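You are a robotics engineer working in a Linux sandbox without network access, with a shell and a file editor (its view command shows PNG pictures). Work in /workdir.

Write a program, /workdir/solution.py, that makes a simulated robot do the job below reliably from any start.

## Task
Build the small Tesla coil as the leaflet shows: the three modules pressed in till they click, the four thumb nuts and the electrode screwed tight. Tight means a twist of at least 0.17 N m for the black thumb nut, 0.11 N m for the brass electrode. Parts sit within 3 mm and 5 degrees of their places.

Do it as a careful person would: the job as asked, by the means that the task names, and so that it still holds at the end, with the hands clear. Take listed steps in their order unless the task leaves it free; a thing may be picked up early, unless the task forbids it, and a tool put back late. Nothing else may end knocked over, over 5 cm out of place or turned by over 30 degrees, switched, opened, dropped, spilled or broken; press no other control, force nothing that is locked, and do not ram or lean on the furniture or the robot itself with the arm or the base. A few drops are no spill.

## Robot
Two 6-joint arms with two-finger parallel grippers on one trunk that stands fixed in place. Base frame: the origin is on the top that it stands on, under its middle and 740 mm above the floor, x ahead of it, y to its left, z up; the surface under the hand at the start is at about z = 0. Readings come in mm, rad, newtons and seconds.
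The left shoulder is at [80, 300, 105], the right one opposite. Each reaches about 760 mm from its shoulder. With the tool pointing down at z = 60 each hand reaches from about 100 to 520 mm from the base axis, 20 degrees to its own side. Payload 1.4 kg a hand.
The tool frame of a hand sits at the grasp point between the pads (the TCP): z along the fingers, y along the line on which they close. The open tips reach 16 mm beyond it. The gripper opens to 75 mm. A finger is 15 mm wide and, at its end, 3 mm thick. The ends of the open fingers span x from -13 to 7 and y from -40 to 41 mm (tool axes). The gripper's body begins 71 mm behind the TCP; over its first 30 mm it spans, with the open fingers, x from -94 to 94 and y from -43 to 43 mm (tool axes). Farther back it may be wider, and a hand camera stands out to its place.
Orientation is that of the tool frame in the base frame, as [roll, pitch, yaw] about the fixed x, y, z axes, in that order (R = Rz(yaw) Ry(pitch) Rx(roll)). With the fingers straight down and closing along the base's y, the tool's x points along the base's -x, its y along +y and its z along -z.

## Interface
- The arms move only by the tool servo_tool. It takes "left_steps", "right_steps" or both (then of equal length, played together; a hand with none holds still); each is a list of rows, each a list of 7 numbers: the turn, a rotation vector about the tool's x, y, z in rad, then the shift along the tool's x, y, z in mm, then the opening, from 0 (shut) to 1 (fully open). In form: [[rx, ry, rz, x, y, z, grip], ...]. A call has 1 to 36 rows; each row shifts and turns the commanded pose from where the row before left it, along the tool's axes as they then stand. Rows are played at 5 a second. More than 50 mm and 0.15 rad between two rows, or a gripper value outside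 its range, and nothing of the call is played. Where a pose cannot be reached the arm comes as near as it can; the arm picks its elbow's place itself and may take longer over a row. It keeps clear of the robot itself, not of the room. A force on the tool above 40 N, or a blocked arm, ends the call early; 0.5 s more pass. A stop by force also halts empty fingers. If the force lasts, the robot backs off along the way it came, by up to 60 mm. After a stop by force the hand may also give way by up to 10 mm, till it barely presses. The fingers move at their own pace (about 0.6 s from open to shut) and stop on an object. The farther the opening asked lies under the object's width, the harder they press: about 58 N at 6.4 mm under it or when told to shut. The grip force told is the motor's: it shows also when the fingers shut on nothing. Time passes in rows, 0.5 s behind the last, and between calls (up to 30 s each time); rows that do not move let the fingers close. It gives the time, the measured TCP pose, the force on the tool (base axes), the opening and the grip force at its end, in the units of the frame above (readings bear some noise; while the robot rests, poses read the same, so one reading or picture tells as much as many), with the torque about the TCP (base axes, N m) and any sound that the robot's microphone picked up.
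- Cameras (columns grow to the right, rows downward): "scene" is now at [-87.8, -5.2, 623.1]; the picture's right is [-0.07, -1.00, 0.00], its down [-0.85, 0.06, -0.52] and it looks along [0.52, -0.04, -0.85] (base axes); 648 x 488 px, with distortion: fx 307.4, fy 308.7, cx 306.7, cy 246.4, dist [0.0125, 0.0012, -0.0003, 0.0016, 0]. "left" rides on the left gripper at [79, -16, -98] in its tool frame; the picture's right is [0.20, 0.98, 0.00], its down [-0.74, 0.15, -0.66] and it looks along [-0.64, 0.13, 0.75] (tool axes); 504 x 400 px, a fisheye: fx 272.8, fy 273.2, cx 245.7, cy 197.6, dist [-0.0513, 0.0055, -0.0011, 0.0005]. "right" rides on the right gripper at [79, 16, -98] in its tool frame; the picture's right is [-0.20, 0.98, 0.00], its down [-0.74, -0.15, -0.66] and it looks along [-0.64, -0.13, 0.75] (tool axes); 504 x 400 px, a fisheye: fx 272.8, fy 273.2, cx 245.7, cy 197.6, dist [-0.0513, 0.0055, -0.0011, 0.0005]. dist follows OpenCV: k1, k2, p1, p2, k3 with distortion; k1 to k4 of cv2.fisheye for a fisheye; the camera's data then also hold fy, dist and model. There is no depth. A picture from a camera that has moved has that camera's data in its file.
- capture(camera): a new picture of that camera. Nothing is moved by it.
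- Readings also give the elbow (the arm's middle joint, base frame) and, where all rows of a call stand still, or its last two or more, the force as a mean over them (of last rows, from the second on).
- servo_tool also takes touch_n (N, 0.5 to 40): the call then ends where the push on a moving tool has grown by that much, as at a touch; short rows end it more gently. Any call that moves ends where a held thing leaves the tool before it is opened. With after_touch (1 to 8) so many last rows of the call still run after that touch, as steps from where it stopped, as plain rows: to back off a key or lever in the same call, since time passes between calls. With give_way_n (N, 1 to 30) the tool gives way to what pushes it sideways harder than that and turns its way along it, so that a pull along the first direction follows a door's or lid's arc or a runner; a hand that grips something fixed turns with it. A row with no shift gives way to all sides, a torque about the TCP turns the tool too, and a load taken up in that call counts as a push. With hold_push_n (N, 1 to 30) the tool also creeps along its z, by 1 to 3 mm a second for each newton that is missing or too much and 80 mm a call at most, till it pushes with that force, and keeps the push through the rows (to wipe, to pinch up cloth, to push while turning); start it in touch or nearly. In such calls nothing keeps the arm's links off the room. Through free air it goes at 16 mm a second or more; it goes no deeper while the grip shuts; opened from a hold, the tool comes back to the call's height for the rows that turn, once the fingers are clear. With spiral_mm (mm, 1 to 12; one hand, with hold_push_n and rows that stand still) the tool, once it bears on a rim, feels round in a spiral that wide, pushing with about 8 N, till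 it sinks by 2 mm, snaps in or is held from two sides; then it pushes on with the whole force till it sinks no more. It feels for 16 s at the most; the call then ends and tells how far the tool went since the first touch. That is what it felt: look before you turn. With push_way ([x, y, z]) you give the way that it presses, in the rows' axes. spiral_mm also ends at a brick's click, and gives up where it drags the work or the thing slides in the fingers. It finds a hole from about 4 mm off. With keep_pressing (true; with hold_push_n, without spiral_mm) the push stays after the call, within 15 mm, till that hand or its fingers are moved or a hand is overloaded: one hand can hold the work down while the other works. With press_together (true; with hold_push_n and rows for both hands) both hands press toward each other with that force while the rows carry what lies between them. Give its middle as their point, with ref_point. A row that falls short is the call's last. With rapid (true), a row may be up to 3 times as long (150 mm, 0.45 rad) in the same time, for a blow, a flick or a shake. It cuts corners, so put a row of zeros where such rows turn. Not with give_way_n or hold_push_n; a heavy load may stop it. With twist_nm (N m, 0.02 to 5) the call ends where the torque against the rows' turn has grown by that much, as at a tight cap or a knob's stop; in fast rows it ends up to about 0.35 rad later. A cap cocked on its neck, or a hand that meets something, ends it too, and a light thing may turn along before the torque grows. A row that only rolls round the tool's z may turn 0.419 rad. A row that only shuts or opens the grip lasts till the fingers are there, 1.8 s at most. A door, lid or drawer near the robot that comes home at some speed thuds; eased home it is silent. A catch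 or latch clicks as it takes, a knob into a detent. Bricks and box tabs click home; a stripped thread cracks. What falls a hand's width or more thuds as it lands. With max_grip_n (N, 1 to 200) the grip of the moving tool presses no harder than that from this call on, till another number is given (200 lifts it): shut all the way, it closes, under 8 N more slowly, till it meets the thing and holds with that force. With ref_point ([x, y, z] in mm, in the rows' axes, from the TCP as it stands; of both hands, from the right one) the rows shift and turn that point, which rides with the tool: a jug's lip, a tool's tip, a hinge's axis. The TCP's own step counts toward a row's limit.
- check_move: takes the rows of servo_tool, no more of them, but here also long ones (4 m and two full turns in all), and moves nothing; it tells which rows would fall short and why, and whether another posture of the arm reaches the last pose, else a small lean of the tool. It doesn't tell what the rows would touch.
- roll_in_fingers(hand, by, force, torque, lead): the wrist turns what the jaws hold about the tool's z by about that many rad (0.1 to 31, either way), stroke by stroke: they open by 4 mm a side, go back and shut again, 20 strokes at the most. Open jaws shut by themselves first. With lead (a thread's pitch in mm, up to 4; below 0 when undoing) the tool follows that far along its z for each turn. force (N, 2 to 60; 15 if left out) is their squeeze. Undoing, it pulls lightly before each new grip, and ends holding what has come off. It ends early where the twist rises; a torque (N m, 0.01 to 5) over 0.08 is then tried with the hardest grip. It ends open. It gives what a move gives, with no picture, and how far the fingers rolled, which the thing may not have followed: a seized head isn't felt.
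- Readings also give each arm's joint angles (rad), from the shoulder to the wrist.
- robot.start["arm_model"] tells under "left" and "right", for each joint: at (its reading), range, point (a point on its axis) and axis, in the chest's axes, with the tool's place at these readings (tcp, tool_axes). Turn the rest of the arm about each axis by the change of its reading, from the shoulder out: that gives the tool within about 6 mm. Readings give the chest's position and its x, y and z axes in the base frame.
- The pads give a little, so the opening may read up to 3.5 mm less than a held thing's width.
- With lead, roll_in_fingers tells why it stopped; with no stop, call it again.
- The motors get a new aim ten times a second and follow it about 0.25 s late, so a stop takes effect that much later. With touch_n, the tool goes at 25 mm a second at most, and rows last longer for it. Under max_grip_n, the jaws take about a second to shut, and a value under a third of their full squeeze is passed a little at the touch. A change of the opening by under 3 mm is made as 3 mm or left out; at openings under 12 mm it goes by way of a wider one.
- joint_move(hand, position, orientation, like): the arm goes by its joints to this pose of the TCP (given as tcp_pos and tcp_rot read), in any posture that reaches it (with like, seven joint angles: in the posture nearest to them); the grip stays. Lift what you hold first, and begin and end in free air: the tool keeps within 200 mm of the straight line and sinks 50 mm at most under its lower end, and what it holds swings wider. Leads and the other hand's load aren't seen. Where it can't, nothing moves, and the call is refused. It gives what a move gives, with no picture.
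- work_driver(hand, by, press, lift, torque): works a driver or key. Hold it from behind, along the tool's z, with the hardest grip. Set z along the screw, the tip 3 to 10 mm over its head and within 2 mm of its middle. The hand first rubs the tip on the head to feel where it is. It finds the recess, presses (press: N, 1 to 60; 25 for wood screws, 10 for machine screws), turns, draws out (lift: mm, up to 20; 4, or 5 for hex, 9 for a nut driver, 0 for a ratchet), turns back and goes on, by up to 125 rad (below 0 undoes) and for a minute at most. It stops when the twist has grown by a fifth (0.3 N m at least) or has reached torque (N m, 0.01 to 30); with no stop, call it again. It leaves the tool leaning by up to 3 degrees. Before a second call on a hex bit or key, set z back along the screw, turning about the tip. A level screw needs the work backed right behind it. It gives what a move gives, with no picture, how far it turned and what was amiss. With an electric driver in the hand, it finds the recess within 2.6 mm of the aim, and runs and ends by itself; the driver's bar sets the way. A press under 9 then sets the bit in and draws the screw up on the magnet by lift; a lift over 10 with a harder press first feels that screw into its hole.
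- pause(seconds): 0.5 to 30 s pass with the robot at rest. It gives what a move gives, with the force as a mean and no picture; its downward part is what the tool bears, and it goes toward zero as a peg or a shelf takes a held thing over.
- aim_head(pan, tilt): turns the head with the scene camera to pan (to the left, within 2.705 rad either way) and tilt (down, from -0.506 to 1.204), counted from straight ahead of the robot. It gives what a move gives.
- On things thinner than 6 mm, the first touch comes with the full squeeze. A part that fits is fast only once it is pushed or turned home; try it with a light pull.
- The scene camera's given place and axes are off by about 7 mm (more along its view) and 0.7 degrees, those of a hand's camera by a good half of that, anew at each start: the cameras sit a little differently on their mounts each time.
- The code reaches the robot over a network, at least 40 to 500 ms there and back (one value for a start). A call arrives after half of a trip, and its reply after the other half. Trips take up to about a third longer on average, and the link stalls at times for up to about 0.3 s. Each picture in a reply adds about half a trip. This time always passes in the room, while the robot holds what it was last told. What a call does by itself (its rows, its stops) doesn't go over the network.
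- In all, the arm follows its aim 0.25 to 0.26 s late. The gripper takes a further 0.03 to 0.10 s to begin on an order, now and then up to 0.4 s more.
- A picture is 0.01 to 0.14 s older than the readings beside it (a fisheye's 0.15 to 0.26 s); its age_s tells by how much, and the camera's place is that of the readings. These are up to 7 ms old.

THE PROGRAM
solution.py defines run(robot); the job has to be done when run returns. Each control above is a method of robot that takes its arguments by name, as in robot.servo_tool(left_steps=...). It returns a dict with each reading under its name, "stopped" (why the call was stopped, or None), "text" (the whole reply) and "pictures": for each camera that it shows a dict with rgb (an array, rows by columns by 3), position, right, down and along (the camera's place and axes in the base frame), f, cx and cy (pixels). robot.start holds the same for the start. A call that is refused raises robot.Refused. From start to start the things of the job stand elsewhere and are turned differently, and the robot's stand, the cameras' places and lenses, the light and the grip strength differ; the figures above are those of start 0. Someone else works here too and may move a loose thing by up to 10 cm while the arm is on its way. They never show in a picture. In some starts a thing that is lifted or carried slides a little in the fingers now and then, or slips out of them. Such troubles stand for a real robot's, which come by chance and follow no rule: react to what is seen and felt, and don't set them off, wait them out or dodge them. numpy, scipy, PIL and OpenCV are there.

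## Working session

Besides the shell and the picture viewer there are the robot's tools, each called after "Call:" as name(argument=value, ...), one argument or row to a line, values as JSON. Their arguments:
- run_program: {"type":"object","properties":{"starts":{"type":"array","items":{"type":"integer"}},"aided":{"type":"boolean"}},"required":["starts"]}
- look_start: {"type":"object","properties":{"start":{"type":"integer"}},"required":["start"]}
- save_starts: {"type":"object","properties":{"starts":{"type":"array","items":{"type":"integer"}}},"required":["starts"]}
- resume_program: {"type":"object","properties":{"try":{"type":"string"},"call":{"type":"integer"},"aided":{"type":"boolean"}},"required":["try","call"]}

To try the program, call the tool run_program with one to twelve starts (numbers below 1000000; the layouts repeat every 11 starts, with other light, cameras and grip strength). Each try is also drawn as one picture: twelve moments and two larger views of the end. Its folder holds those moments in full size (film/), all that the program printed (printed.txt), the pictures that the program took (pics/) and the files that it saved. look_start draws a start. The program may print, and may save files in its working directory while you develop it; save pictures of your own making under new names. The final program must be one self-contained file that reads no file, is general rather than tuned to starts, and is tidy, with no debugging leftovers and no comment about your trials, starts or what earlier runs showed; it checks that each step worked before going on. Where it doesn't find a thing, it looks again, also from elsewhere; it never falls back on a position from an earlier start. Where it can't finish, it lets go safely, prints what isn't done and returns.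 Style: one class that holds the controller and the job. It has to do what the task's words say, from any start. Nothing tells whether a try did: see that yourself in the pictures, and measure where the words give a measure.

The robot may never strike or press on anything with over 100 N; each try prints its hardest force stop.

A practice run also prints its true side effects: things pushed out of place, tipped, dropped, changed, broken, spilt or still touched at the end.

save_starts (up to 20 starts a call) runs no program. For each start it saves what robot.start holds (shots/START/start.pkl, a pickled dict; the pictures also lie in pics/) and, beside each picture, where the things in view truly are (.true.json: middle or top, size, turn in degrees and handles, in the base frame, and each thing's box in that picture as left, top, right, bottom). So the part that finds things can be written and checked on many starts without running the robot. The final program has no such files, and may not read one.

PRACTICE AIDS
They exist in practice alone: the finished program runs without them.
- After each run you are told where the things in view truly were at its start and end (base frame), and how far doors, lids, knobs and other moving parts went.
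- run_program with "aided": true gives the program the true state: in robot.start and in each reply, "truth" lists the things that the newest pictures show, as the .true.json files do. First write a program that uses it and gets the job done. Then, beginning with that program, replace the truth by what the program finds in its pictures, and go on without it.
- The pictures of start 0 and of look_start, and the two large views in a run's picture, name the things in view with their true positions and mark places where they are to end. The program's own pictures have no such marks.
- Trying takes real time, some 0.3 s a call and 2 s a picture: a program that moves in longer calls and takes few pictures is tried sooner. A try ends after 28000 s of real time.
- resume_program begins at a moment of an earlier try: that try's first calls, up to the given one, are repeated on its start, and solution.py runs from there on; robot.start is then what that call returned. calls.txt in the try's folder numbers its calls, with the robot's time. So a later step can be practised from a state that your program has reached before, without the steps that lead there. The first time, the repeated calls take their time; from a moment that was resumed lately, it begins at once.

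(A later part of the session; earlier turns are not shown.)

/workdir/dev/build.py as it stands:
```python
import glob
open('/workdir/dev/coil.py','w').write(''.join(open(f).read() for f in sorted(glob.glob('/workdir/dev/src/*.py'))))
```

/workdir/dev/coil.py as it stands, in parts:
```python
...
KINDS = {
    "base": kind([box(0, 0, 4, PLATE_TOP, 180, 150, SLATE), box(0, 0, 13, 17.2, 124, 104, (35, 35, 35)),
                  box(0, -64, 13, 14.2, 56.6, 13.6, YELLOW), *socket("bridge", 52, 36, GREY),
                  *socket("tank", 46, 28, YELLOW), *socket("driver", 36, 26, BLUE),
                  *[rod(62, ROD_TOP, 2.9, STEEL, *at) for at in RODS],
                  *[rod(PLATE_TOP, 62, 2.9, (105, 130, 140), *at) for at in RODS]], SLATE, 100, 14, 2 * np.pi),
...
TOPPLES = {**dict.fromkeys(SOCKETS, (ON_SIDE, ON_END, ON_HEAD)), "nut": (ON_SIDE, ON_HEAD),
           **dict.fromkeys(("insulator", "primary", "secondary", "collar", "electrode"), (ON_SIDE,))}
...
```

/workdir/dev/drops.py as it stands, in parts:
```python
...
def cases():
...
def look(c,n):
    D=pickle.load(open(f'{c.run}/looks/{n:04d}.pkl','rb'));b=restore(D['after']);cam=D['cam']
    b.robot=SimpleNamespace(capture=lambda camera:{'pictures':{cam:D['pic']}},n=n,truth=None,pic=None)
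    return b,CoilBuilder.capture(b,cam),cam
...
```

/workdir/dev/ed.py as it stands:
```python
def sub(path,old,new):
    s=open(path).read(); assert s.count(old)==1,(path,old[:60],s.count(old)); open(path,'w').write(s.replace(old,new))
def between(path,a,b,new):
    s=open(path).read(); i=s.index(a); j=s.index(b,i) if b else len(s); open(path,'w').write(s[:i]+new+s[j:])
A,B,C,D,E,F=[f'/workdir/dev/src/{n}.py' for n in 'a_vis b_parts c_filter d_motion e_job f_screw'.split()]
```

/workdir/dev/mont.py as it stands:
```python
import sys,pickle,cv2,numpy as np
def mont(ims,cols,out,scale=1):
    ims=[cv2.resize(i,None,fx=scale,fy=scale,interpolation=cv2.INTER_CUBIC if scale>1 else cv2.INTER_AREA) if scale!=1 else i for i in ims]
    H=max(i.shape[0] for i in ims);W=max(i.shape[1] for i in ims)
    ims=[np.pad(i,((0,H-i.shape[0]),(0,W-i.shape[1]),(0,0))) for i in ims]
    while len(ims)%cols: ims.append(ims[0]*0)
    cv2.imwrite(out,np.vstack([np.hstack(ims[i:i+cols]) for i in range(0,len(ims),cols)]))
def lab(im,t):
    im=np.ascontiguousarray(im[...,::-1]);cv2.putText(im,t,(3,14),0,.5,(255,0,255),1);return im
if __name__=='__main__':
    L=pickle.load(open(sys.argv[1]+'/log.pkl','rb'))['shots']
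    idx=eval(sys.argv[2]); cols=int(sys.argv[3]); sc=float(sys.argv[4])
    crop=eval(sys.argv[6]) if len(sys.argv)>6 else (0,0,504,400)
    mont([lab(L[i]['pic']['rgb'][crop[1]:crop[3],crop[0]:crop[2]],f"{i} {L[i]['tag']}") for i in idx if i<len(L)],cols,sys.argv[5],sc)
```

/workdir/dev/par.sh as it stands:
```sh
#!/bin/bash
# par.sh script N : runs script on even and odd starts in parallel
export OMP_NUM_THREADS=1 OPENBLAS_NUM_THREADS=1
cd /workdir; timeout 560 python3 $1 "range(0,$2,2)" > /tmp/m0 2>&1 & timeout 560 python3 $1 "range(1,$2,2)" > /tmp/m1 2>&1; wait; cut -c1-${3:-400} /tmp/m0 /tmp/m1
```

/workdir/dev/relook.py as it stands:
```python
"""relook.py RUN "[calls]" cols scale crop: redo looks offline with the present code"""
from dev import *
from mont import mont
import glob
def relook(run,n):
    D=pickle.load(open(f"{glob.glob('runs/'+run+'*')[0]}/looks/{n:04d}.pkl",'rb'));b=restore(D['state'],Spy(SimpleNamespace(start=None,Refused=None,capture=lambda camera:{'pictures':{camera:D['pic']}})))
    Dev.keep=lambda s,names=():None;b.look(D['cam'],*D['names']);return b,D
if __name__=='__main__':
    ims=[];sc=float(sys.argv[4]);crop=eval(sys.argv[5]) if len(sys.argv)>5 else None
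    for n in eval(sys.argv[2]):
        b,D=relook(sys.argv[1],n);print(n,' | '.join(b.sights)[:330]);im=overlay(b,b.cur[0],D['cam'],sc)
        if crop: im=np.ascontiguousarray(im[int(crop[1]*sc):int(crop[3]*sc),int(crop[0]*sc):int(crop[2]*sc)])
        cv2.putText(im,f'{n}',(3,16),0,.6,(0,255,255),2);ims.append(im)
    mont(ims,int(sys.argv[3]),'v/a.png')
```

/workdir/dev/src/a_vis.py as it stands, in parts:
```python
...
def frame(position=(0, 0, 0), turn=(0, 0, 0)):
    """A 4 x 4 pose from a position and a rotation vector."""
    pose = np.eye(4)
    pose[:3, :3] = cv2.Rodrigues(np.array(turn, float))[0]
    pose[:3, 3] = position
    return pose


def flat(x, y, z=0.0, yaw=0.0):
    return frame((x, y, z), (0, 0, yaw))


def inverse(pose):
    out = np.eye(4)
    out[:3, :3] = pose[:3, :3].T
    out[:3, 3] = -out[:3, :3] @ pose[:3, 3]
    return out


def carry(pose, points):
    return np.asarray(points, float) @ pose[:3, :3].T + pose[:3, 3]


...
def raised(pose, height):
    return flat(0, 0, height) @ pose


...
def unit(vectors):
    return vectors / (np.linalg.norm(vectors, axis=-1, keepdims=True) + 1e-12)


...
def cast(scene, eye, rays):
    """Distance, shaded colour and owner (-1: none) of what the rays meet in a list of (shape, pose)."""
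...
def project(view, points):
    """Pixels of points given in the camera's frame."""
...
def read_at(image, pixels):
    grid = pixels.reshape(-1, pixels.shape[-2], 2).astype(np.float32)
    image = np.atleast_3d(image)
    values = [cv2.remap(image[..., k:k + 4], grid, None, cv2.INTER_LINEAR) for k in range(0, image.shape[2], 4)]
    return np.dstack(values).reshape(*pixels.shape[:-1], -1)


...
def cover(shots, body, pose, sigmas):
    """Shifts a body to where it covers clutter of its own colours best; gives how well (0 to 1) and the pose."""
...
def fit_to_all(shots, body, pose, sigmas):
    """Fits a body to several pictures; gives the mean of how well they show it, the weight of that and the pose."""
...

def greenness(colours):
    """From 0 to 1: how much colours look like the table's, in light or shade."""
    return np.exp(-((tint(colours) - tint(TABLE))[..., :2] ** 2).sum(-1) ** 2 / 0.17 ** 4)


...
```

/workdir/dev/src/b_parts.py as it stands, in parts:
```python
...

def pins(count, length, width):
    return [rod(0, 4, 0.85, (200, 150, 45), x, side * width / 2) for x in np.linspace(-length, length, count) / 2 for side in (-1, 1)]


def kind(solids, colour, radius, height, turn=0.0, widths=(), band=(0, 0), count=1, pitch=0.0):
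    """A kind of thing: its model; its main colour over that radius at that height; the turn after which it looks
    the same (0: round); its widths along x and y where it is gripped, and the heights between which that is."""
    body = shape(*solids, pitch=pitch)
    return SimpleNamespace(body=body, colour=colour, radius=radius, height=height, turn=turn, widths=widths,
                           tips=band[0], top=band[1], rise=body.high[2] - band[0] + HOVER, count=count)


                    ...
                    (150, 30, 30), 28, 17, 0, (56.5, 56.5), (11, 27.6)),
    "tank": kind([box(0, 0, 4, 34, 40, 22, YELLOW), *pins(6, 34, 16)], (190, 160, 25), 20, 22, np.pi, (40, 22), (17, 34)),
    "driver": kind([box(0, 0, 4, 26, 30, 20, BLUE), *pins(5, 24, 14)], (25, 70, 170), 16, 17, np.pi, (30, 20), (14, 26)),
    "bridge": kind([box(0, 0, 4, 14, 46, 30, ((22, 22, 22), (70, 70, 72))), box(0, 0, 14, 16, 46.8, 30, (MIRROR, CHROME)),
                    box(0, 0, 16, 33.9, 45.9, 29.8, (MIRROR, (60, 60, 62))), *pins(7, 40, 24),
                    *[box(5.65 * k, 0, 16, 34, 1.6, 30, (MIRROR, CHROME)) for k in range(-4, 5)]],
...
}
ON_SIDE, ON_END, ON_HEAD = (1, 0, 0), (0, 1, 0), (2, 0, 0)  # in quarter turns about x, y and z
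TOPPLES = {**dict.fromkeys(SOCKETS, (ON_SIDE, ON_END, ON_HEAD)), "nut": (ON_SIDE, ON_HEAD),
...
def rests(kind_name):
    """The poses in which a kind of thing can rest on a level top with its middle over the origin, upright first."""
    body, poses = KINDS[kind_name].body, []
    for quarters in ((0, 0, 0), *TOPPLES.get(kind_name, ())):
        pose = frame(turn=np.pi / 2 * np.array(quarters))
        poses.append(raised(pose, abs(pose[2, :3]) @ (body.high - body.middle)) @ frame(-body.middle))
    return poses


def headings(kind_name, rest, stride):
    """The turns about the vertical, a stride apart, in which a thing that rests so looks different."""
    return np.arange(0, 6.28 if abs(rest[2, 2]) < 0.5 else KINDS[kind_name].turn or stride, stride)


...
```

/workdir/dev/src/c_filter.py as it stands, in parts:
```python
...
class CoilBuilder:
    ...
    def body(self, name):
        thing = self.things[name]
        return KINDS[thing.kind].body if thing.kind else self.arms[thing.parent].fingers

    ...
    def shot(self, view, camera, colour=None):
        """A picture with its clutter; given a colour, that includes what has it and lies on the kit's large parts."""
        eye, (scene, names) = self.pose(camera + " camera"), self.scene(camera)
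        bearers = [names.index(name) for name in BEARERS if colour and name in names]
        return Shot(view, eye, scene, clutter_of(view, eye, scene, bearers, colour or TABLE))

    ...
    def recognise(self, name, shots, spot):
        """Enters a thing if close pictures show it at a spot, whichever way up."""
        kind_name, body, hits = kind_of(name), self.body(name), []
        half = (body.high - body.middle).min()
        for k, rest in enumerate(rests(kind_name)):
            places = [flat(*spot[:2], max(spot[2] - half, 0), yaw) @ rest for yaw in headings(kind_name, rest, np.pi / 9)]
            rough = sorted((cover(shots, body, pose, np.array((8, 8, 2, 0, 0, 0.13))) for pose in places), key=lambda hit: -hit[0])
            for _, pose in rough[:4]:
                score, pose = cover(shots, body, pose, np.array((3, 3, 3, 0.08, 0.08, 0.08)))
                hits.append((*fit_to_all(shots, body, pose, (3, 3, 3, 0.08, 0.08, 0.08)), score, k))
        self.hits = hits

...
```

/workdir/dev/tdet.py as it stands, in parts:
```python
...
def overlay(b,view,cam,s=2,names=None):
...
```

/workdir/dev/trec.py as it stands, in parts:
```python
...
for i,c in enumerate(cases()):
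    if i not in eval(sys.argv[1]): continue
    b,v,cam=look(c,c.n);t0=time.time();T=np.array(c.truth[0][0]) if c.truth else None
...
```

View /workdir/v/a.png

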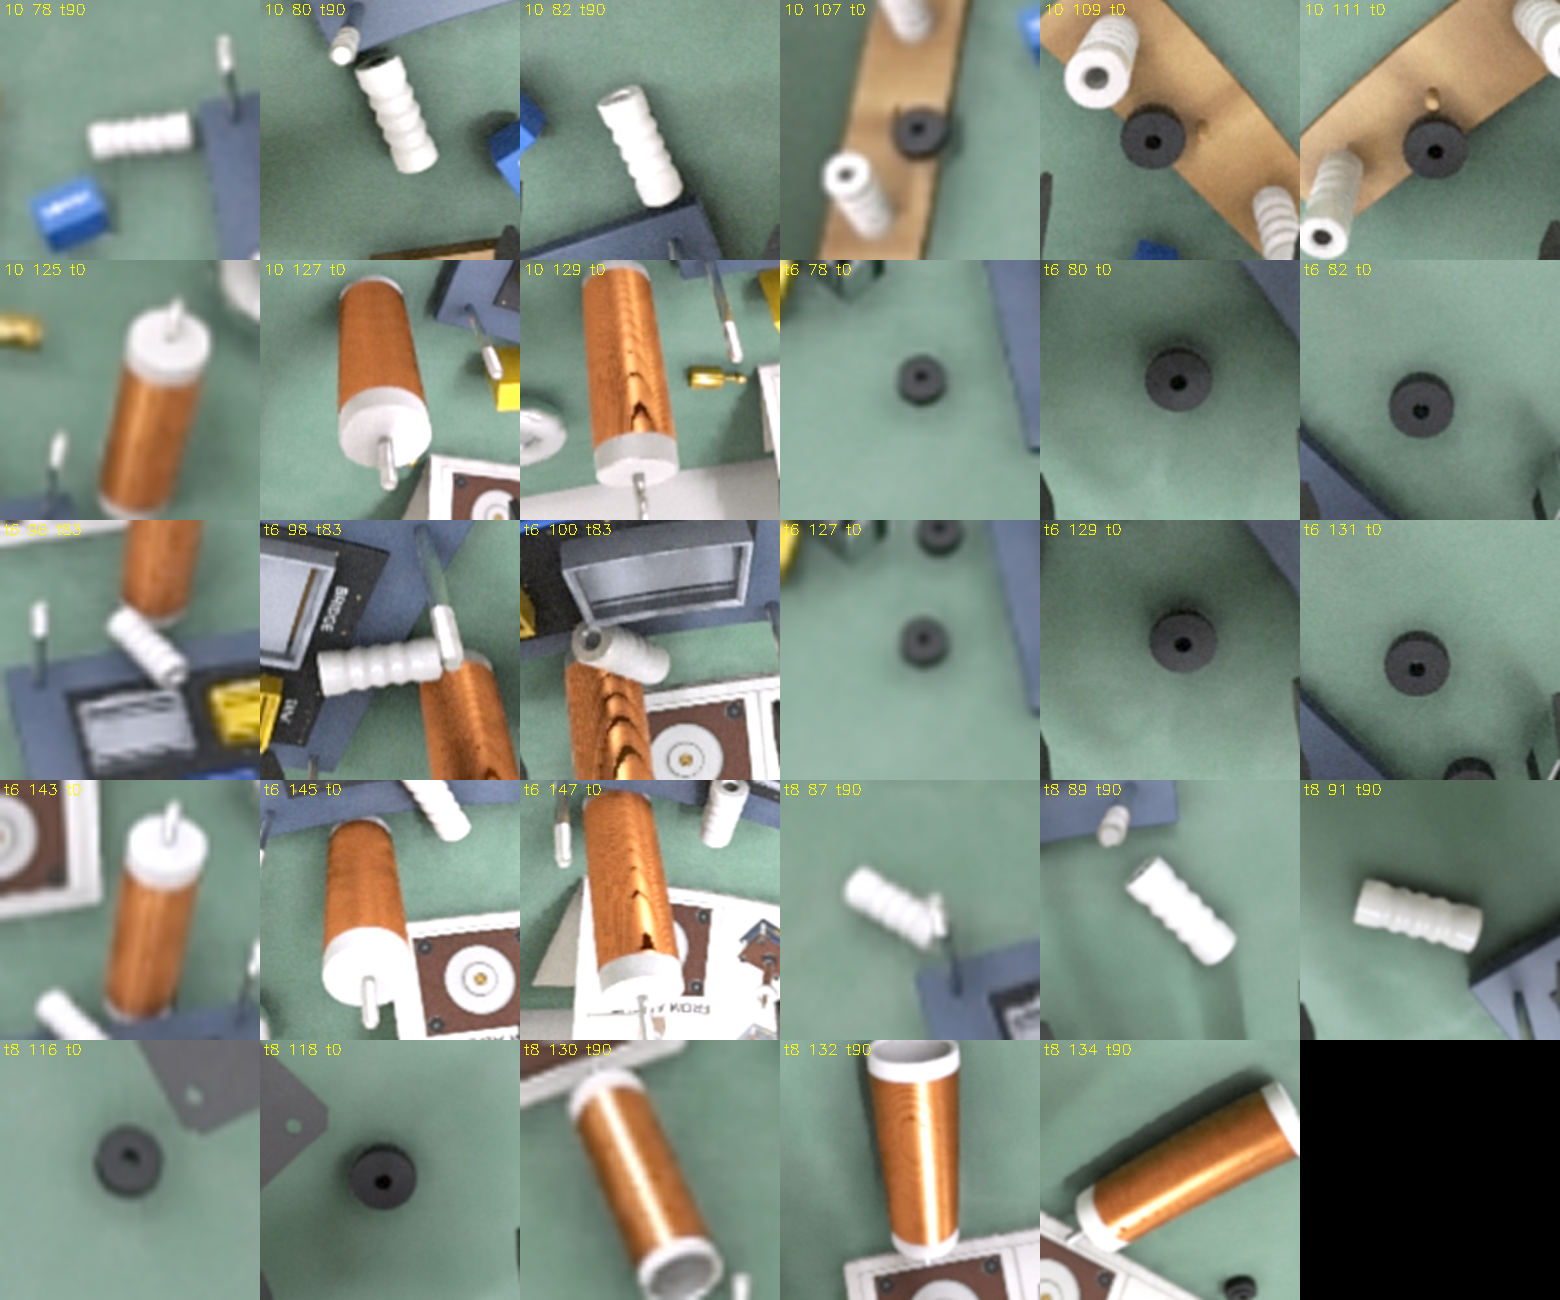

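```bash
cd /workdir; python3 - <<'EOF'
import sys; sys.path.insert(0,'/workdir/dev')
from ed import *
sub(B,'''ON_SIDE, ON_END, ON_HEAD = ''','''BEARERS = ("base", "deck", "rack")
ON_SIDE, ON_END, ON_HEAD = ''')
EOF
cat > dev/recm.sh <<'EOF'
cd /workdir/dev; python3 -c "
from mont import mont
import cv2,glob
mont([cv2.imread(f) for f in sorted(glob.glob('/tmp/rec_*'))],6,'/workdir/v/a.png')"
EOF
python3 dev/build.py; rm -f /tmp/rec_*; bash dev/par.sh dev/trec.py 30 330; sh dev/recm.sh
```

```text
0 10 39 tank [385. -85.  20.] 90 traces ['[393 -93 11]', '[368 -89 11]', '[417 -98 11]'] best (0, 11)
    11s r2 m0.43 w66 c0.76 t88 h-62 | r0 m0.52 w66 c0.76 t9 h92 | r1 m0.35 w61 c0.71 t86 h-157 | r0 m0.47 w60 c0.70 t5 h-19 | r2 m0.41 w55 c0.78 t92 h115 | r3 m0.30 w49 c0.69 t167 h-82 mid [-6.4 -7.1 -0.5]
2 10 78 insulator 2 [338.  59.   8.] 90 traces ['[334 38 9]', '[488 -99 9]', '[504 -103 9]', '[521 -103 9]', '[595 -107 9]'] best (0, 22)
    3s r1 m0.55 w56 c0.91 t87 h93 | r1 m0.55 w55 c0.90 t93 h-87 | r1 m0.55 w54 c0.84 t92 h-87 | r1 m0.55 w54 c0.75 t93 h-87 | r0 m0.17 w5 c0.56 t11 h128 mid [-5.5 -6.9 0.0]
4 10 107 nut 2 [239. 154.  17.] 0 traces ['[236 150 17]', '[12 -281 7]', '[12 -353 7]', '[12 -337 7]', '[12 -321 7]'] best (0, 5)
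    3s r0 m0.76 w150 c0.81 t2 h64 | r2 m0.61 w84 c0.79 t176 h-28 | r1 m0.52 w70 c0.81 t102 h-83 | r1 m0.46 w58 c0.82 t94 h-12 | r1 m0.37 w56 c0.83 t81 h88 | r1 m0.39 w50 c0.85 t92 h13 mid [-3.7 -6.1 -0.8]
6 t6 24 driver [381. -18.  10.] 90 traces ['[377 -28 10]', '[398 -24 10]'] best (0, 11)
    9s r1 m0.43 w118 c0.75 t89 h99 | r1 m0.43 w118 c0.77 t89 h99 | r1 m0.45 w84 c0.73 t92 h-81 | r1 m0.43 w78 c0.72 t93 h-80 | r2 m0.33 w72 c0.57 t87 h99 | r0 m0.47 w59 c0.72 t1 h133 mid [3.8 -10.6 0.9]
8 t6 61 bridge [333. -28.  15.] 90 traces ['[348 -36 15]', '[690 -619 15]', '[690 -648 15]', '[690 -676 15]', '[690 -713 15]'] best (0, 17)
    17s r1 m0.47 w183 c0.47 t91 h127 | r1 m0.47 w183 c0.48 t91 h127 | r0 m0.32 w87 c0.47 t6 h120 | r0 m0.33 w87 c0.48 t4 h119 | r0 m0.33 w86 c0.49 t1 h77 | r0 m0.32 w84 c0.42 t7 h120 mid [4.1 -9.1 -1.2]
10 t6 96 insulator 2 [ 338. -180.   24.] 83 traces ['[325 -194 23]', '[364 -182 9]', '[703 -310 9]', '[703 -331 9]', '[703 -356 9]'] best (0, 19)
    3s r1 m0.73 w94 c0.70 t97 h18 | r1 m0.72 w93 c0.76 t83 h-162 | r1 m0.72 w92 c0.69 t97 h18 | r1 m0.72 w92 c0.75 t83 h-162 | r0 m0.15 w-1 c0.39 t17 h162 mid [-1.8 -9.7 0.5]
12 t6 127 nut 2 [249. -57.   7.] 0 traces ['[253 -64 7]', '[314 -88 7]', '[346 -52 7]', '[69 566 7]', '[394 659 7]'] best (0, 8)
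    3s r0 m0.77 w155 c0.80 t0 h23 | r2 m0.64 w90 c0.79 t175 h6 | r1 m0.49 w74 c0.80 t96 h135 | r1 m0.49 w72 c0.80 t97 h-22 | r1 m0.40 w63 c0.82 t79 h-36 | r1 m0.41 w61 c0.83 t84 h-51 mid [0.9 -7.1 -0.3]
14 t8 25 driver [230. -74.  27.] 180 traces ['[232 -72 24]', '[224 -60 10]'] best (0, 3)
    9s r0 m0.55 w55 c0.76 t0 h73 | r0 m0.55 w55 c0.74 t0 h43 | r3 m0.29 w48 c0.71 t179 h-37 | r3 m0.29 w47 c0.69 t180 h-3 | r1 m0.28 w39 c0.69 t95 h1 | r1 m0.28 w36 c0.72 t95 h-0 mid [1.9 1.1 -4.3]
16 t8 58 bridge [76. -9. 15.] 90 traces ['[79 -8 15]', '[482 107 15]', '[535 119 15]', '[564 123 15]', '[690 143 15]'] best (0, 3)
    14s r1 m0.59 w164 c0.64 t90 h50 | r1 m0.59 w162 c0.61 t90 h50 | r2 m0.43 w121 c0.36 t90 h61 | r0 m0.31 w92 c0.40 t6 h-113 | r2 m0.42 w89 c0.32 t89 h47 | r0 m0.31 w71 c0.42 t4 h47 mid [-1.7 -1.1 0.4]
18 t8 87 insulator 2 [364. -87.   8.] 90 traces ['[380 -73 9]', '[364 -82 9]', '[645 138 9]', '[703 424 9]', '[703 407 9]'] best (1, 5)
    2s r1 m0.59 w51 c0.90 t87 h-149 | r1 m0.60 w51 c0.89 t93 h31 | r1 m0.61 w48 c0.88 t90 h-148 | r1 m0.61 w48 c0.81 t90 h32 | r0 m0.11 w-10 c0.44 t4 h-145 mid [1.6 4.7 0.2]
20 t8 116 nut 2 [  27. -174.    7.] 0 traces ['[28 -177 7]', '[89 -20 7]', '[73 -4 7]', '[466 -116 7]', '[482 -120 7]'] best (0, 3)
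    1s r0 m0.75 w74 c0.80 t1 h-88 | r2 m0.61 w42 c0.81 t177 h100 | r1 m0.39 w32 c0.86 t77 h-158 | r1 m0.47 w32 c0.81 t95 h40 | r1 m0.35 w27 c0.83 t82 h-117 | r1 m0.34 w25 c0.85 t81 h-133 mid [4.0 1.0 -2.5]
22 t9 30 bridge [223. 140.  22.] 84 traces ['[234 151 15]', '[690 497 15]', '[690 526 15]', '[136 -578 15]', '[511 -570 15]'] best (0, 15)
    18s r1 m0.46 w175 c0.52 t85 h-6 | r1 m0.46 w174 c0.52 t85 h-6 | r2 m0.30 w109 c0.45 t90 h-5 | r0 m0.32 w78 c0.50 t9 h83 | r0 m0.29 w64 c0.52 t11 h97 | r0 m0.25 w45 c0.50 t3 h68 mid [-2.7 6.3 -0.5]
1 10 56 bridge [ 71. -37.  15.] 90 traces ['[67 -41 15]', '[690 -399 15]', '[690 -460 15]', '[690 -501 15]', '[690 -554 15]'] best (0, 6)
    18s r2 m0.29 w89 c0.35 t94 h-141 | r2 m0.35 w62 c0.46 t88 h-48 | r0 m0.27 w58 c0.39 t10 h150 | r2 m0.32 w44 c0.45 t94 h-51 | r2 m0.25 w39 c0.43 t90 h-121 | r0 m0.22 w29 c0.39 t9 h135 mid [1.2 -13.0 2.2]
3 10 95 electrode None [] traces ['[471 -154 9]', '[370 -89 9]', '[374 -105 9]', '[390 -109 9]', '[386 -85 9]'] best []
5 10 125 secondary [ 373. -186.   72.] 0 traces ['[371 -201 19]', '[401 -214 19]', '[341 -188 19]', '[376 -94 19]'] best (0, 15)
    3s r0 m0.74 w243 c0.62 t0 h154 | r1 m0.15 w-3 c0.38 t108 h14 | r1 m0.14 w-6 c0.46 t68 h169 | r1 m0.13 w-6 c0.45 t77 h178 | r1 m0.08 w-21 c0.41 t82 h158 mid [-10.2 -9.6 -0.8]
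7 t6 43 tank [316.  21.  23.] 163 traces ['[323 12 11]', '[348 12 11]', '[321 36 21]', '[328 -12 11]'] best (0, 11)
    9s r0 m0.59 w80 c0.73 t14 h-106 | r0 m0.58 w77 c0.80 t14 h-106 | r1 m0.36 w64 c0.70 t79 h-30 | r0 m0.54 w61 c0.77 t11 h-106 | r3 m0.31 w59 c0.76 t166 h75 | r3 m0.30 w51 c0.70 t170 h71 mid [5.1 -7.6 -4.5]
9 t6 78 nut 1 [249. -57.   7.] 0 traces ['[253 -64 7]', '[109 289 7]', '[346 -52 7]', '[69 566 7]', '[394 659 7]'] best (0, 8)
    3s r0 m0.76 w152 c0.80 t1 h-64 | r2 m0.63 w89 c0.78 t179 h-135 | r1 m0.50 w72 c0.82 t99 h125 | r1 m0.47 w67 c0.81 t99 h116 | r1 m0.42 w63 c0.82 t89 h-52 | r1 m0.40 w63 c0.80 t79 h-46 mid [2.3 -6.3 -0.0]
11 t6 113 electrode None [] traces ['[354 -328 9]', '[366 -336 9]', '[342 -320 9]', '[327 32 19]', '[313 8 9]'] best []
13 t6 143 secondary [ 368. -225.   72.] 0 traces ['[372 -240 19]', '[402 -253 19]', '[342 -227 19]', '[316 5 19]'] best (0, 15)
    3s r0 m0.72 w182 c0.70 t0 h-164 | r1 m0.10 w-6 c0.46 t107 h10 | r1 m0.12 w-7 c0.50 t90 h-167 | r1 m0.11 w-9 c0.50 t84 h-157 | r1 m0.08 w-19 c0.46 t86 h-136 mid [-3.6 -11.5 -0.5]
15 t8 41 tank [273.   4.  11.] 90 traces ['[275 5 11]', '[250 9 11]', '[271 29 11]', '[299 5 11]', '[275 -20 11]'] best (0, 2)
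    8s r1 m0.46 w102 c0.85 t95 h-144 | r1 m0.47 w96 c0.86 t95 h-144 | r1 m0.43 w85 c0.81 t97 h36 | r1 m0.43 w84 c0.84 t97 h36 | r0 m0.56 w73 c0.66 t12 h35 | r0 m0.53 w68 c0.70 t5 h27 mid [0.4 3.4 -2.2]
17 t8 75 nut 1 None [] traces ['[89 -20 7]', '[73 -4 7]', '[89 -4 7]', '[466 -116 7]', '[482 -120 7]'] best []
19 t8 104 electrode None [] traces ['[374 -417 9]', '[386 -425 9]', '[253 13 9]', '[269 -8 9]', '[265 21 9]'] best []
21 t8 130 secondary [ 420. -249.   19.] 90 traces ['[441 -247 19]', '[406 -242 19]', '[471 -260 19]', '[372 -414 19]', '[264 7 19]'] best (1, 15)
    3s r1 m0.56 w120 c0.70 t91 h-5 | r1 m0.56 w119 c0.75 t91 h-5 | r1 m0.47 w105 c0.76 t89 h175 | r1 m0.47 w103 c0.76 t89 h175 | r0 m0.13 w-6 c0.43 t13 h-15 mid [5.0 6.9 -2.7]
```

View /workdir/v/a.png

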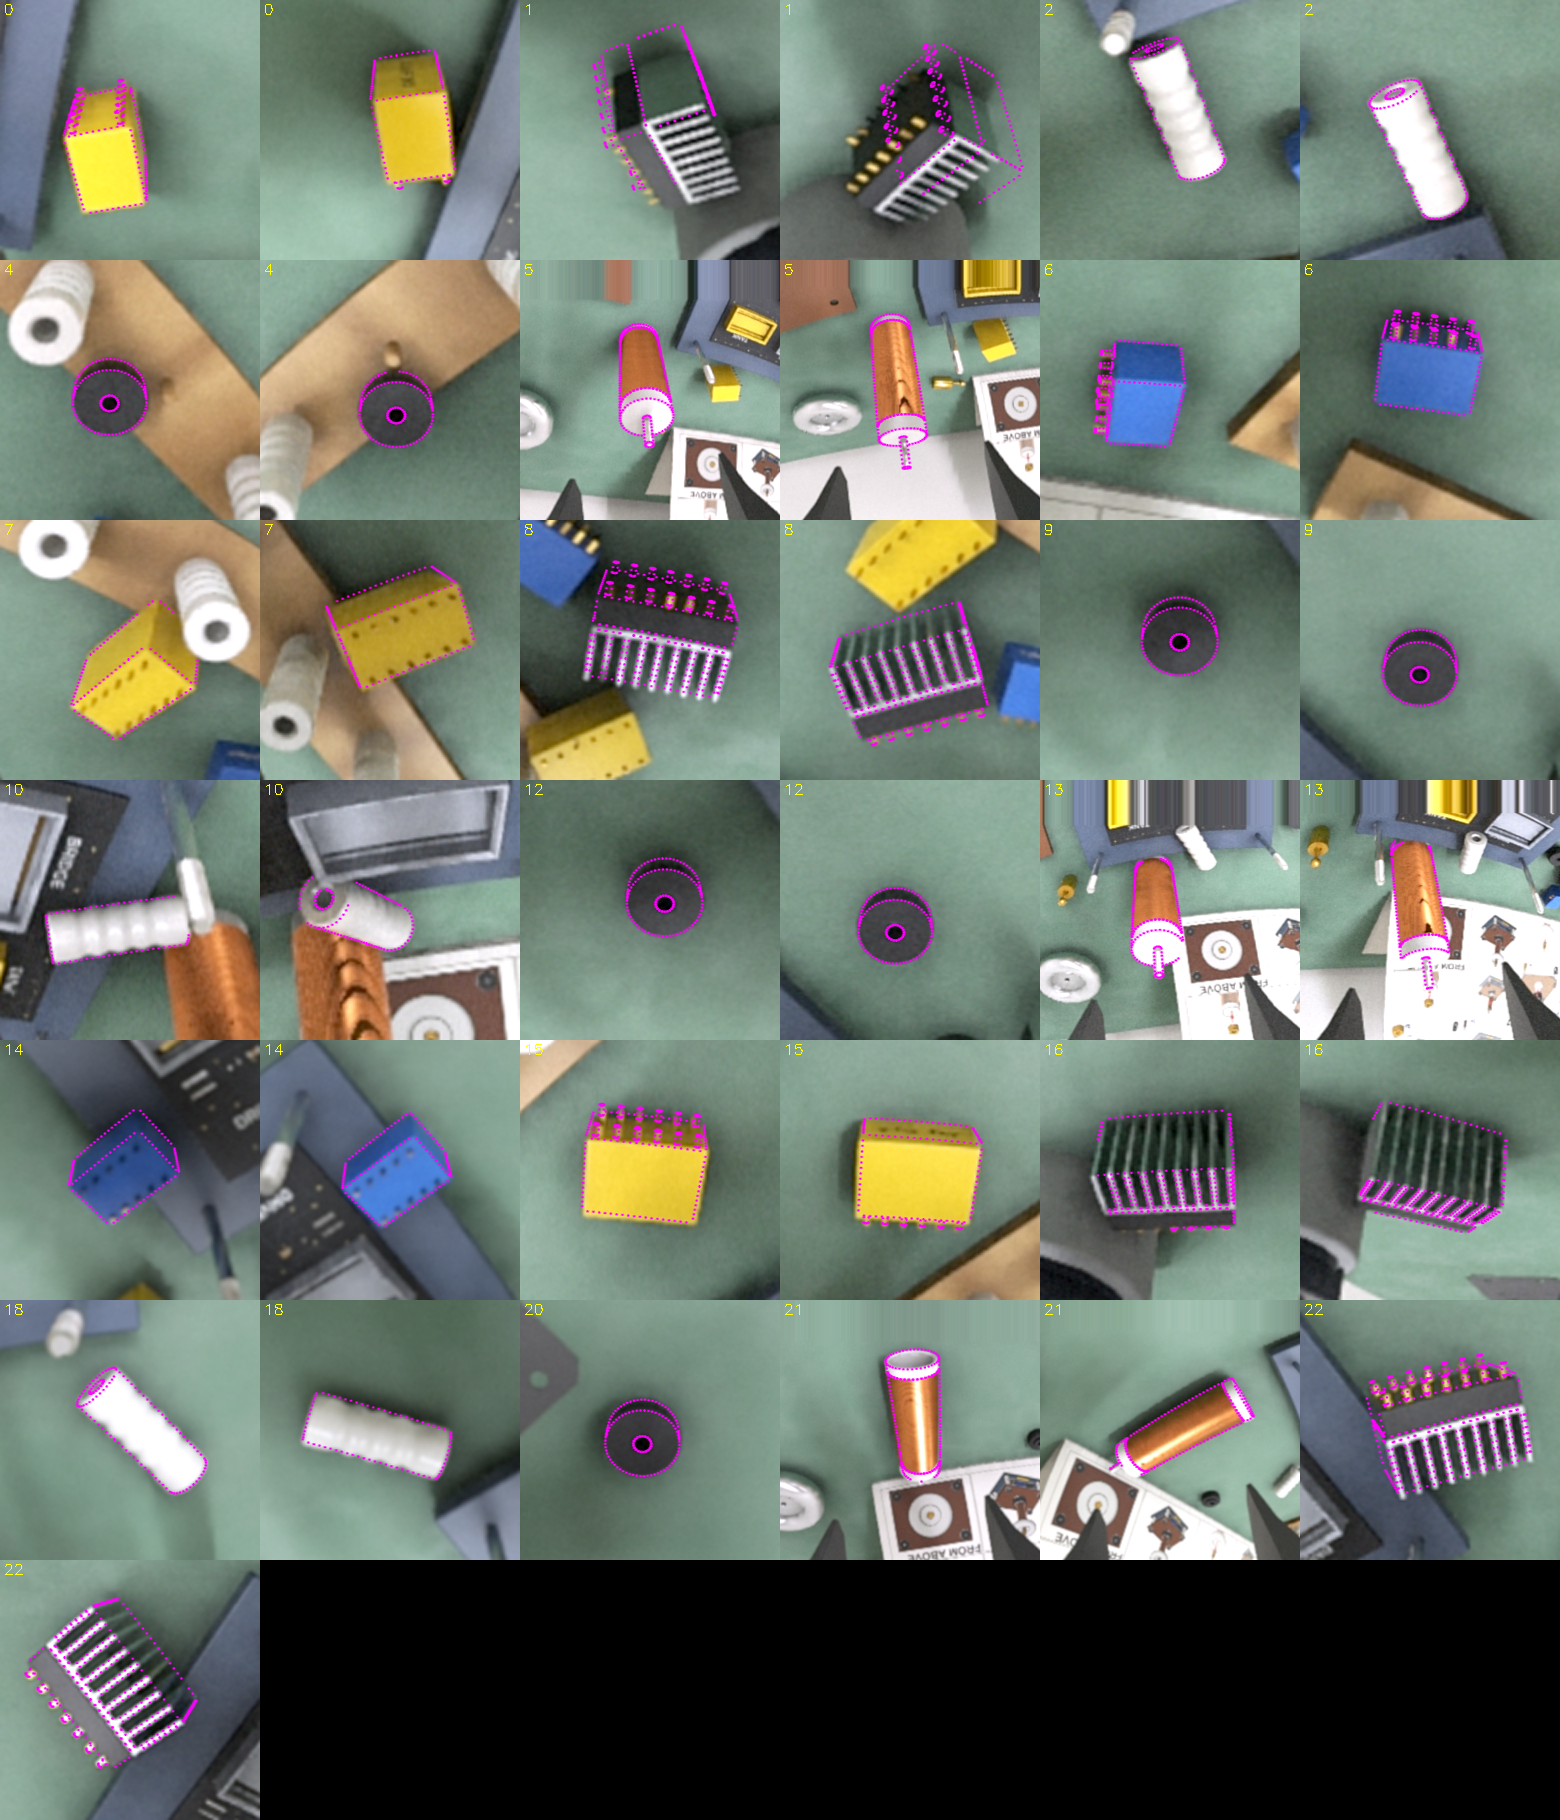

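```bash
cd /workdir; cat > /tmp/e3.py <<'EOF'
import sys; sys.path.insert(0,'/workdir/dev')
from ed import *
between(B,'def pins(','def kind(solids','')
sub(B,", *pins(6, 34, 16)","");sub(B,", *pins(5, 24, 14)","");sub(B," *pins(7, 40, 24),","")
sub(B,'''BEARERS = ''','''PINS = {"driver": (5, 24, 14), "tank": (6, 34, 16), "bridge": (7, 40, 24)}  # pins in a row, its length, the gap between rows
BEARERS = ''')
between(B,'''    body, poses = KINDS[kind_name].body, []''','def headings','''    body = KINDS[kind_name].body
    turns = [frame(turn=np.pi / 2 * np.array(quarters)) for quarters in TOPPLES.get(kind_name, ())]
    return [np.eye(4)] + [raised(turn, abs(turn[2, :3]) @ (body.high - body.middle)) @ frame(-body.middle) for turn in turns]


''')
sub(A,'''def greenness(colours):''','''def pin_evidence(shot, body, pose, count, length, width):
    """How many of the pins under a module show as dots in a picture, less how many should and do not."""
    view, camera, scene, _ = shot
    row = np.linspace(-1, 1, 2 * count + 1) * length / 2 * count / (count - 1)
    points = carry(pose, [[(x, side * width / 2, 1.6) for x in row] for side in (-1, 1)])
    sight = (points[:, 1::2] - camera[:3, 3]).reshape(-1, 3)
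    pixels = project(view, carry(inverse(camera), points))
    shown = cast(scene + [(body, pose)], camera[:3, 3], unit(sight))[0] > np.linalg.norm(sight, axis=1)
    shown &= (np.linalg.norm(pixels[:, 2::2] - pixels[:, :-2:2], axis=-1) > 4).ravel()
    colours = read_at(view.rgb, pixels)
    sides = (colours[:, :-2:2], colours[:, 2::2])
    dots = np.min([np.linalg.norm(colours[:, 1::2] - side, axis=-1) / (side.mean(-1) + 25) for side in sides], axis=0)
    return (2 * np.tanh(dots.ravel() / 0.15) - 1)[shown].sum()


def greenness(colours):''')
sub(C,'''                hits.append((*fit_to_all(shots, body, pose, (3, 3, 3, 0.08, 0.08, 0.08)), score, k))
''','''                match, worth, pose = fit_to_all(shots, body, pose, (3, 3, 3, 0.08, 0.08, 0.08))
                pins = sum(pin_evidence(shot, body, pose, *PINS[kind_name]) for shot in shots if kind_name in PINS)
                hits.append((match, worth + 3 * pins, pose, pins, k))
''')
EOF
python3 /tmp/e3.py; python3 dev/build.py; sed -i "s/    if i not in eval(sys.argv\[1\]): continue/    if i not in eval(sys.argv[1]) or os.environ.get('K') and kind_of(c.name) not in os.environ['K']: continue/" dev/trec.py; rm -f /tmp/rec_*; K=driver,tank,bridge bash dev/par.sh dev/trec.py 30 330; sh dev/recm.sh
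```

```text
0 10 39 tank [385. -85.  20.] 90 traces ['[393 -93 11]', '[368 -89 11]', '[417 -98 11]'] best (0, 11)
    6s r2 m0.57 w90 c2.55 t89 h-66 | r0 m0.44 w64 c0.00 t4 h65 | r0 m0.45 w64 c0.00 t4 h18 | r3 m0.56 w61 c-4.86 t167 h-81 | r1 m0.41 w57 c0.59 t87 h-156 | r0 m0.41 w47 c0.00 t5 h84 mid [-4.8 -8.3 -0.0]
6 t6 24 driver [381. -18.  10.] 90 traces ['[377 -28 10]', '[398 -24 10]'] best (0, 11)
    6s r1 m0.58 w138 c19.01 t90 h99 | r1 m0.59 w88 c-1.99 t92 h-80 | r1 m0.58 w81 c-1.96 t92 h-80 | r1 m0.57 w79 c-3.06 t90 h-82 | r0 m0.48 w69 c0.00 t2 h170 | r0 m0.48 w62 c0.00 t0 h29 mid [3.6 -8.5 0.7]
8 t6 61 bridge [333. -28.  15.] 90 traces ['[348 -36 15]', '[690 -619 15]', '[690 -648 15]', '[690 -676 15]', '[690 -713 15]'] best (0, 17)
    12s r1 m0.56 w214 c14.59 t94 h127 | r1 m0.56 w213 c14.95 t93 h127 | r1 m0.58 w209 c13.99 t96 h127 | r1 m0.29 w94 c15.58 t99 h-54 | r3 m0.27 w91 c12.93 t178 h150 | r0 m0.32 w87 c0.00 t6 h125 mid [3.2 -8.1 -1.0]
14 t8 25 driver [230. -74.  27.] 180 traces ['[232 -72 24]', '[224 -60 10]'] best (0, 3)
    6s r3 m0.55 w112 c18.29 t179 h-95 | r3 m0.55 w109 c17.70 t179 h-27 | r1 m0.48 w61 c0.83 t88 h-179 | r0 m0.55 w57 c0.00 t0 h61 | r0 m0.55 w57 c0.00 t0 h101 | r1 m0.47 w56 c0.09 t90 h-180 mid [1.9 1.1 -2.3]
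16 t8 58 bridge [76. -9. 15.] 90 traces ['[79 -8 15]', '[482 107 15]', '[535 119 15]', '[564 123 15]', '[690 143 15]'] best (0, 3)
    11s r1 m0.61 w168 c0.00 t90 h50 | r1 m0.61 w166 c0.00 t90 h50 | r1 m0.60 w164 c0.00 t90 h50 | r0 m0.38 w98 c2.05 t1 h-160 | r0 m0.36 w90 c2.47 t3 h-9 | r2 m0.37 w80 c6.08 t90 h-25 mid [-0.6 -0.3 0.1]
22 t9 30 bridge [223. 140.  22.] 84 traces ['[234 151 15]', '[690 497 15]', '[690 526 15]', '[136 -578 15]', '[511 -570 15]'] best (0, 15)
    13s r1 m0.54 w199 c17.74 t87 h-7 | r2 m0.41 w160 c1.00 t89 h-6 | r0 m0.33 w71 c0.00 t11 h56 | r0 m0.29 w57 c0.00 t12 h130 | r0 m0.27 w56 c0.00 t9 h113 | r1 m0.15 w55 c18.51 t89 h-179 mid [-1.2 6.3 -0.3]
1 10 56 bridge [ 71. -37.  15.] 90 traces ['[67 -41 15]', '[690 -399 15]', '[690 -460 15]', '[690 -501 15]', '[690 -554 15]'] best (0, 6)
    12s r2 m0.50 w128 c1.44 t91 h-138 | r2 m0.42 w124 c0.81 t99 h-51 | r2 m0.44 w116 c2.96 t94 h-140 | r0 m0.38 w82 c0.00 t1 h-155 | r0 m0.38 w81 c0.00 t1 h-147 | r3 m0.26 w62 c10.75 t176 h-171 mid [-4.0 -7.7 -7.4]
7 t6 43 tank [316.  21.  23.] 163 traces ['[323 12 11]', '[348 12 11]', '[321 36 21]', '[328 -12 11]'] best (0, 11)
    6s r3 m0.60 w147 c20.83 t166 h75 | r3 m0.60 w143 c19.41 t166 h77 | r3 m0.60 w142 c18.57 t166 h75 | r0 m0.59 w83 c0.00 t13 h-106 | r0 m0.59 w82 c0.00 t14 h-106 | r0 m0.56 w66 c0.00 t11 h-107 mid [4.9 -7.9 -2.7]
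15 t8 41 tank [273.   4.  11.] 90 traces ['[275 5 11]', '[250 9 11]', '[271 29 11]', '[299 5 11]', '[275 -20 11]'] best (0, 2)
    5s r1 m0.60 w122 c13.10 t90 h-143 | r1 m0.60 w120 c12.59 t91 h-143 | r1 m0.57 w79 c-3.06 t94 h36 | r0 m0.55 w72 c0.00 t7 h24 | r0 m0.54 w71 c0.00 t7 h25 | r0 m0.50 w69 c0.00 t8 h-120 mid [-0.8 0.8 1.5]
```

```bash
cd /workdir; cat > /tmp/t1.py <<'EOF'
import sys; sys.path.insert(0,'/workdir/dev')
from drops import *
c=cases()[1];shots=[]
for n in c.close:
    b,v,cam=look(c,n);shots.append(b.shot(v,cam,KINDS['bridge'].colour))
body=KINDS['bridge'].body;rest=rests('bridge')[1]
for yaw in headings('bridge',rest,np.pi/9):
    s,p=cover(shots,body,flat(67,-41,0,yaw)@rest,np.array((8,8,2,0,0,.13)));s2,p2=cover(shots,body,p,np.array((3,3,3,.08,.08,.08)));m,w,p3=fit_to_all(shots,body,p2,(3,3,3,.08,.08,.08))
    print(f'{np.degrees(np.arctan2(p[1,2],p[0,2])):.0f} {s:.2f} {s2:.2f}',f(carry(p,body.middle)),f(carry(p2,body.middle)),f'm{m:.2f} w{w:.0f}',f(carry(p3,body.middle)),f'{np.degrees(np.arctan2(p3[1,2],p3[0,2])):.0f}')
ims=[]
for sh in shots: ims+=[overlay(b,sh.view,cam,1,['none']),np.uint8(255*np.dstack([sh.clutter[...,3],sh.clutter[...,4],sh.clutter[...,3]]).clip(0,1))]
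mont(ims,2,'v/a.png')
EOF
python3 /tmp/t1.py
```

```text
-81 0.33 0.34 [74.2 -45.1 14.2] [68.6 -42.8 13.2] m0.19 w16 [60.1 -40.1 18.9] -81
-52 0.40 0.44 [75.1 -39.1 15.2] [70.1 -39.2 11.3] m0.14 w-2 [59.9 -43.4 18.9] -56
-41 0.46 0.47 [68.5 -45.0 12.4] [67.2 -43.1 10.9] m0.16 w2 [58.9 -42.7 17.2] -52
-23 0.44 0.43 [70.4 -43.4 14.0] [69.9 -43.5 10.2] m0.17 w8 [68.7 -45.0 16.4] -31
-19 0.44 0.43 [68.1 -48.7 14.1] [67.2 -46.3 11.1] m0.19 w14 [63.5 -47.8 14.5] -29
4 0.39 0.41 [76.8 -42.0 12.9] [73.6 -40.6 10.7] m0.21 w43 [68.5 -39.2 20.8] 19
28 0.36 0.38 [68.0 -42.2 15.4] [70.9 -42.7 18.1] m0.25 w36 [63.8 -34.4 16.4] 41
47 0.31 0.35 [69.4 -49.5 18.0] [72.0 -46.1 19.4] m0.28 w34 [73.3 -37.0 23.0] 40
76 0.31 0.33 [69.2 -31.0 12.8] [67.5 -32.8 11.1] m0.18 w10 [62.9 -35.7 21.4] 83
97 0.30 0.34 [71.0 -37.7 16.3] [67.7 -39.8 14.1] m0.21 w19 [55.5 -35.1 20.9] 117
116 0.32 0.34 [70.0 -38.4 14.6] [66.0 -40.0 13.6] m0.22 w21 [55.8 -34.4 21.6] 127
133 0.34 0.33 [61.2 -44.8 15.7] [62.4 -43.4 13.2] m0.18 w10 [53.1 -31.0 16.3] 133
140 0.33 0.35 [63.2 -41.5 11.2] [65.7 -39.3 12.8] m0.16 w3 [54.1 -33.8 18.4] 137
158 0.31 0.33 [63.9 -39.8 13.3] [61.5 -41.3 9.6] m0.19 w14 [59.8 -36.9 20.3] 146
178 0.34 0.35 [66.8 -37.4 11.1] [70.1 -40.5 15.8] m0.16 w4 [69.2 -42.2 18.6] -176
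-154 0.34 0.36 [70.1 -46.8 15.0] [69.2 -46.1 14.4] m0.38 w90 [64.5 -39.9 14.9] -144
-138 0.34 0.36 [63.3 -39.4 10.9] [62.8 -40.1 12.3] m0.69 w190 [61.1 -38.6 16.0] -139
-104 0.35 0.33 [69.1 -46.7 14.3] [70.5 -47.3 19.7] m0.27 w38 [58.2 -44.1 23.2] -117
```

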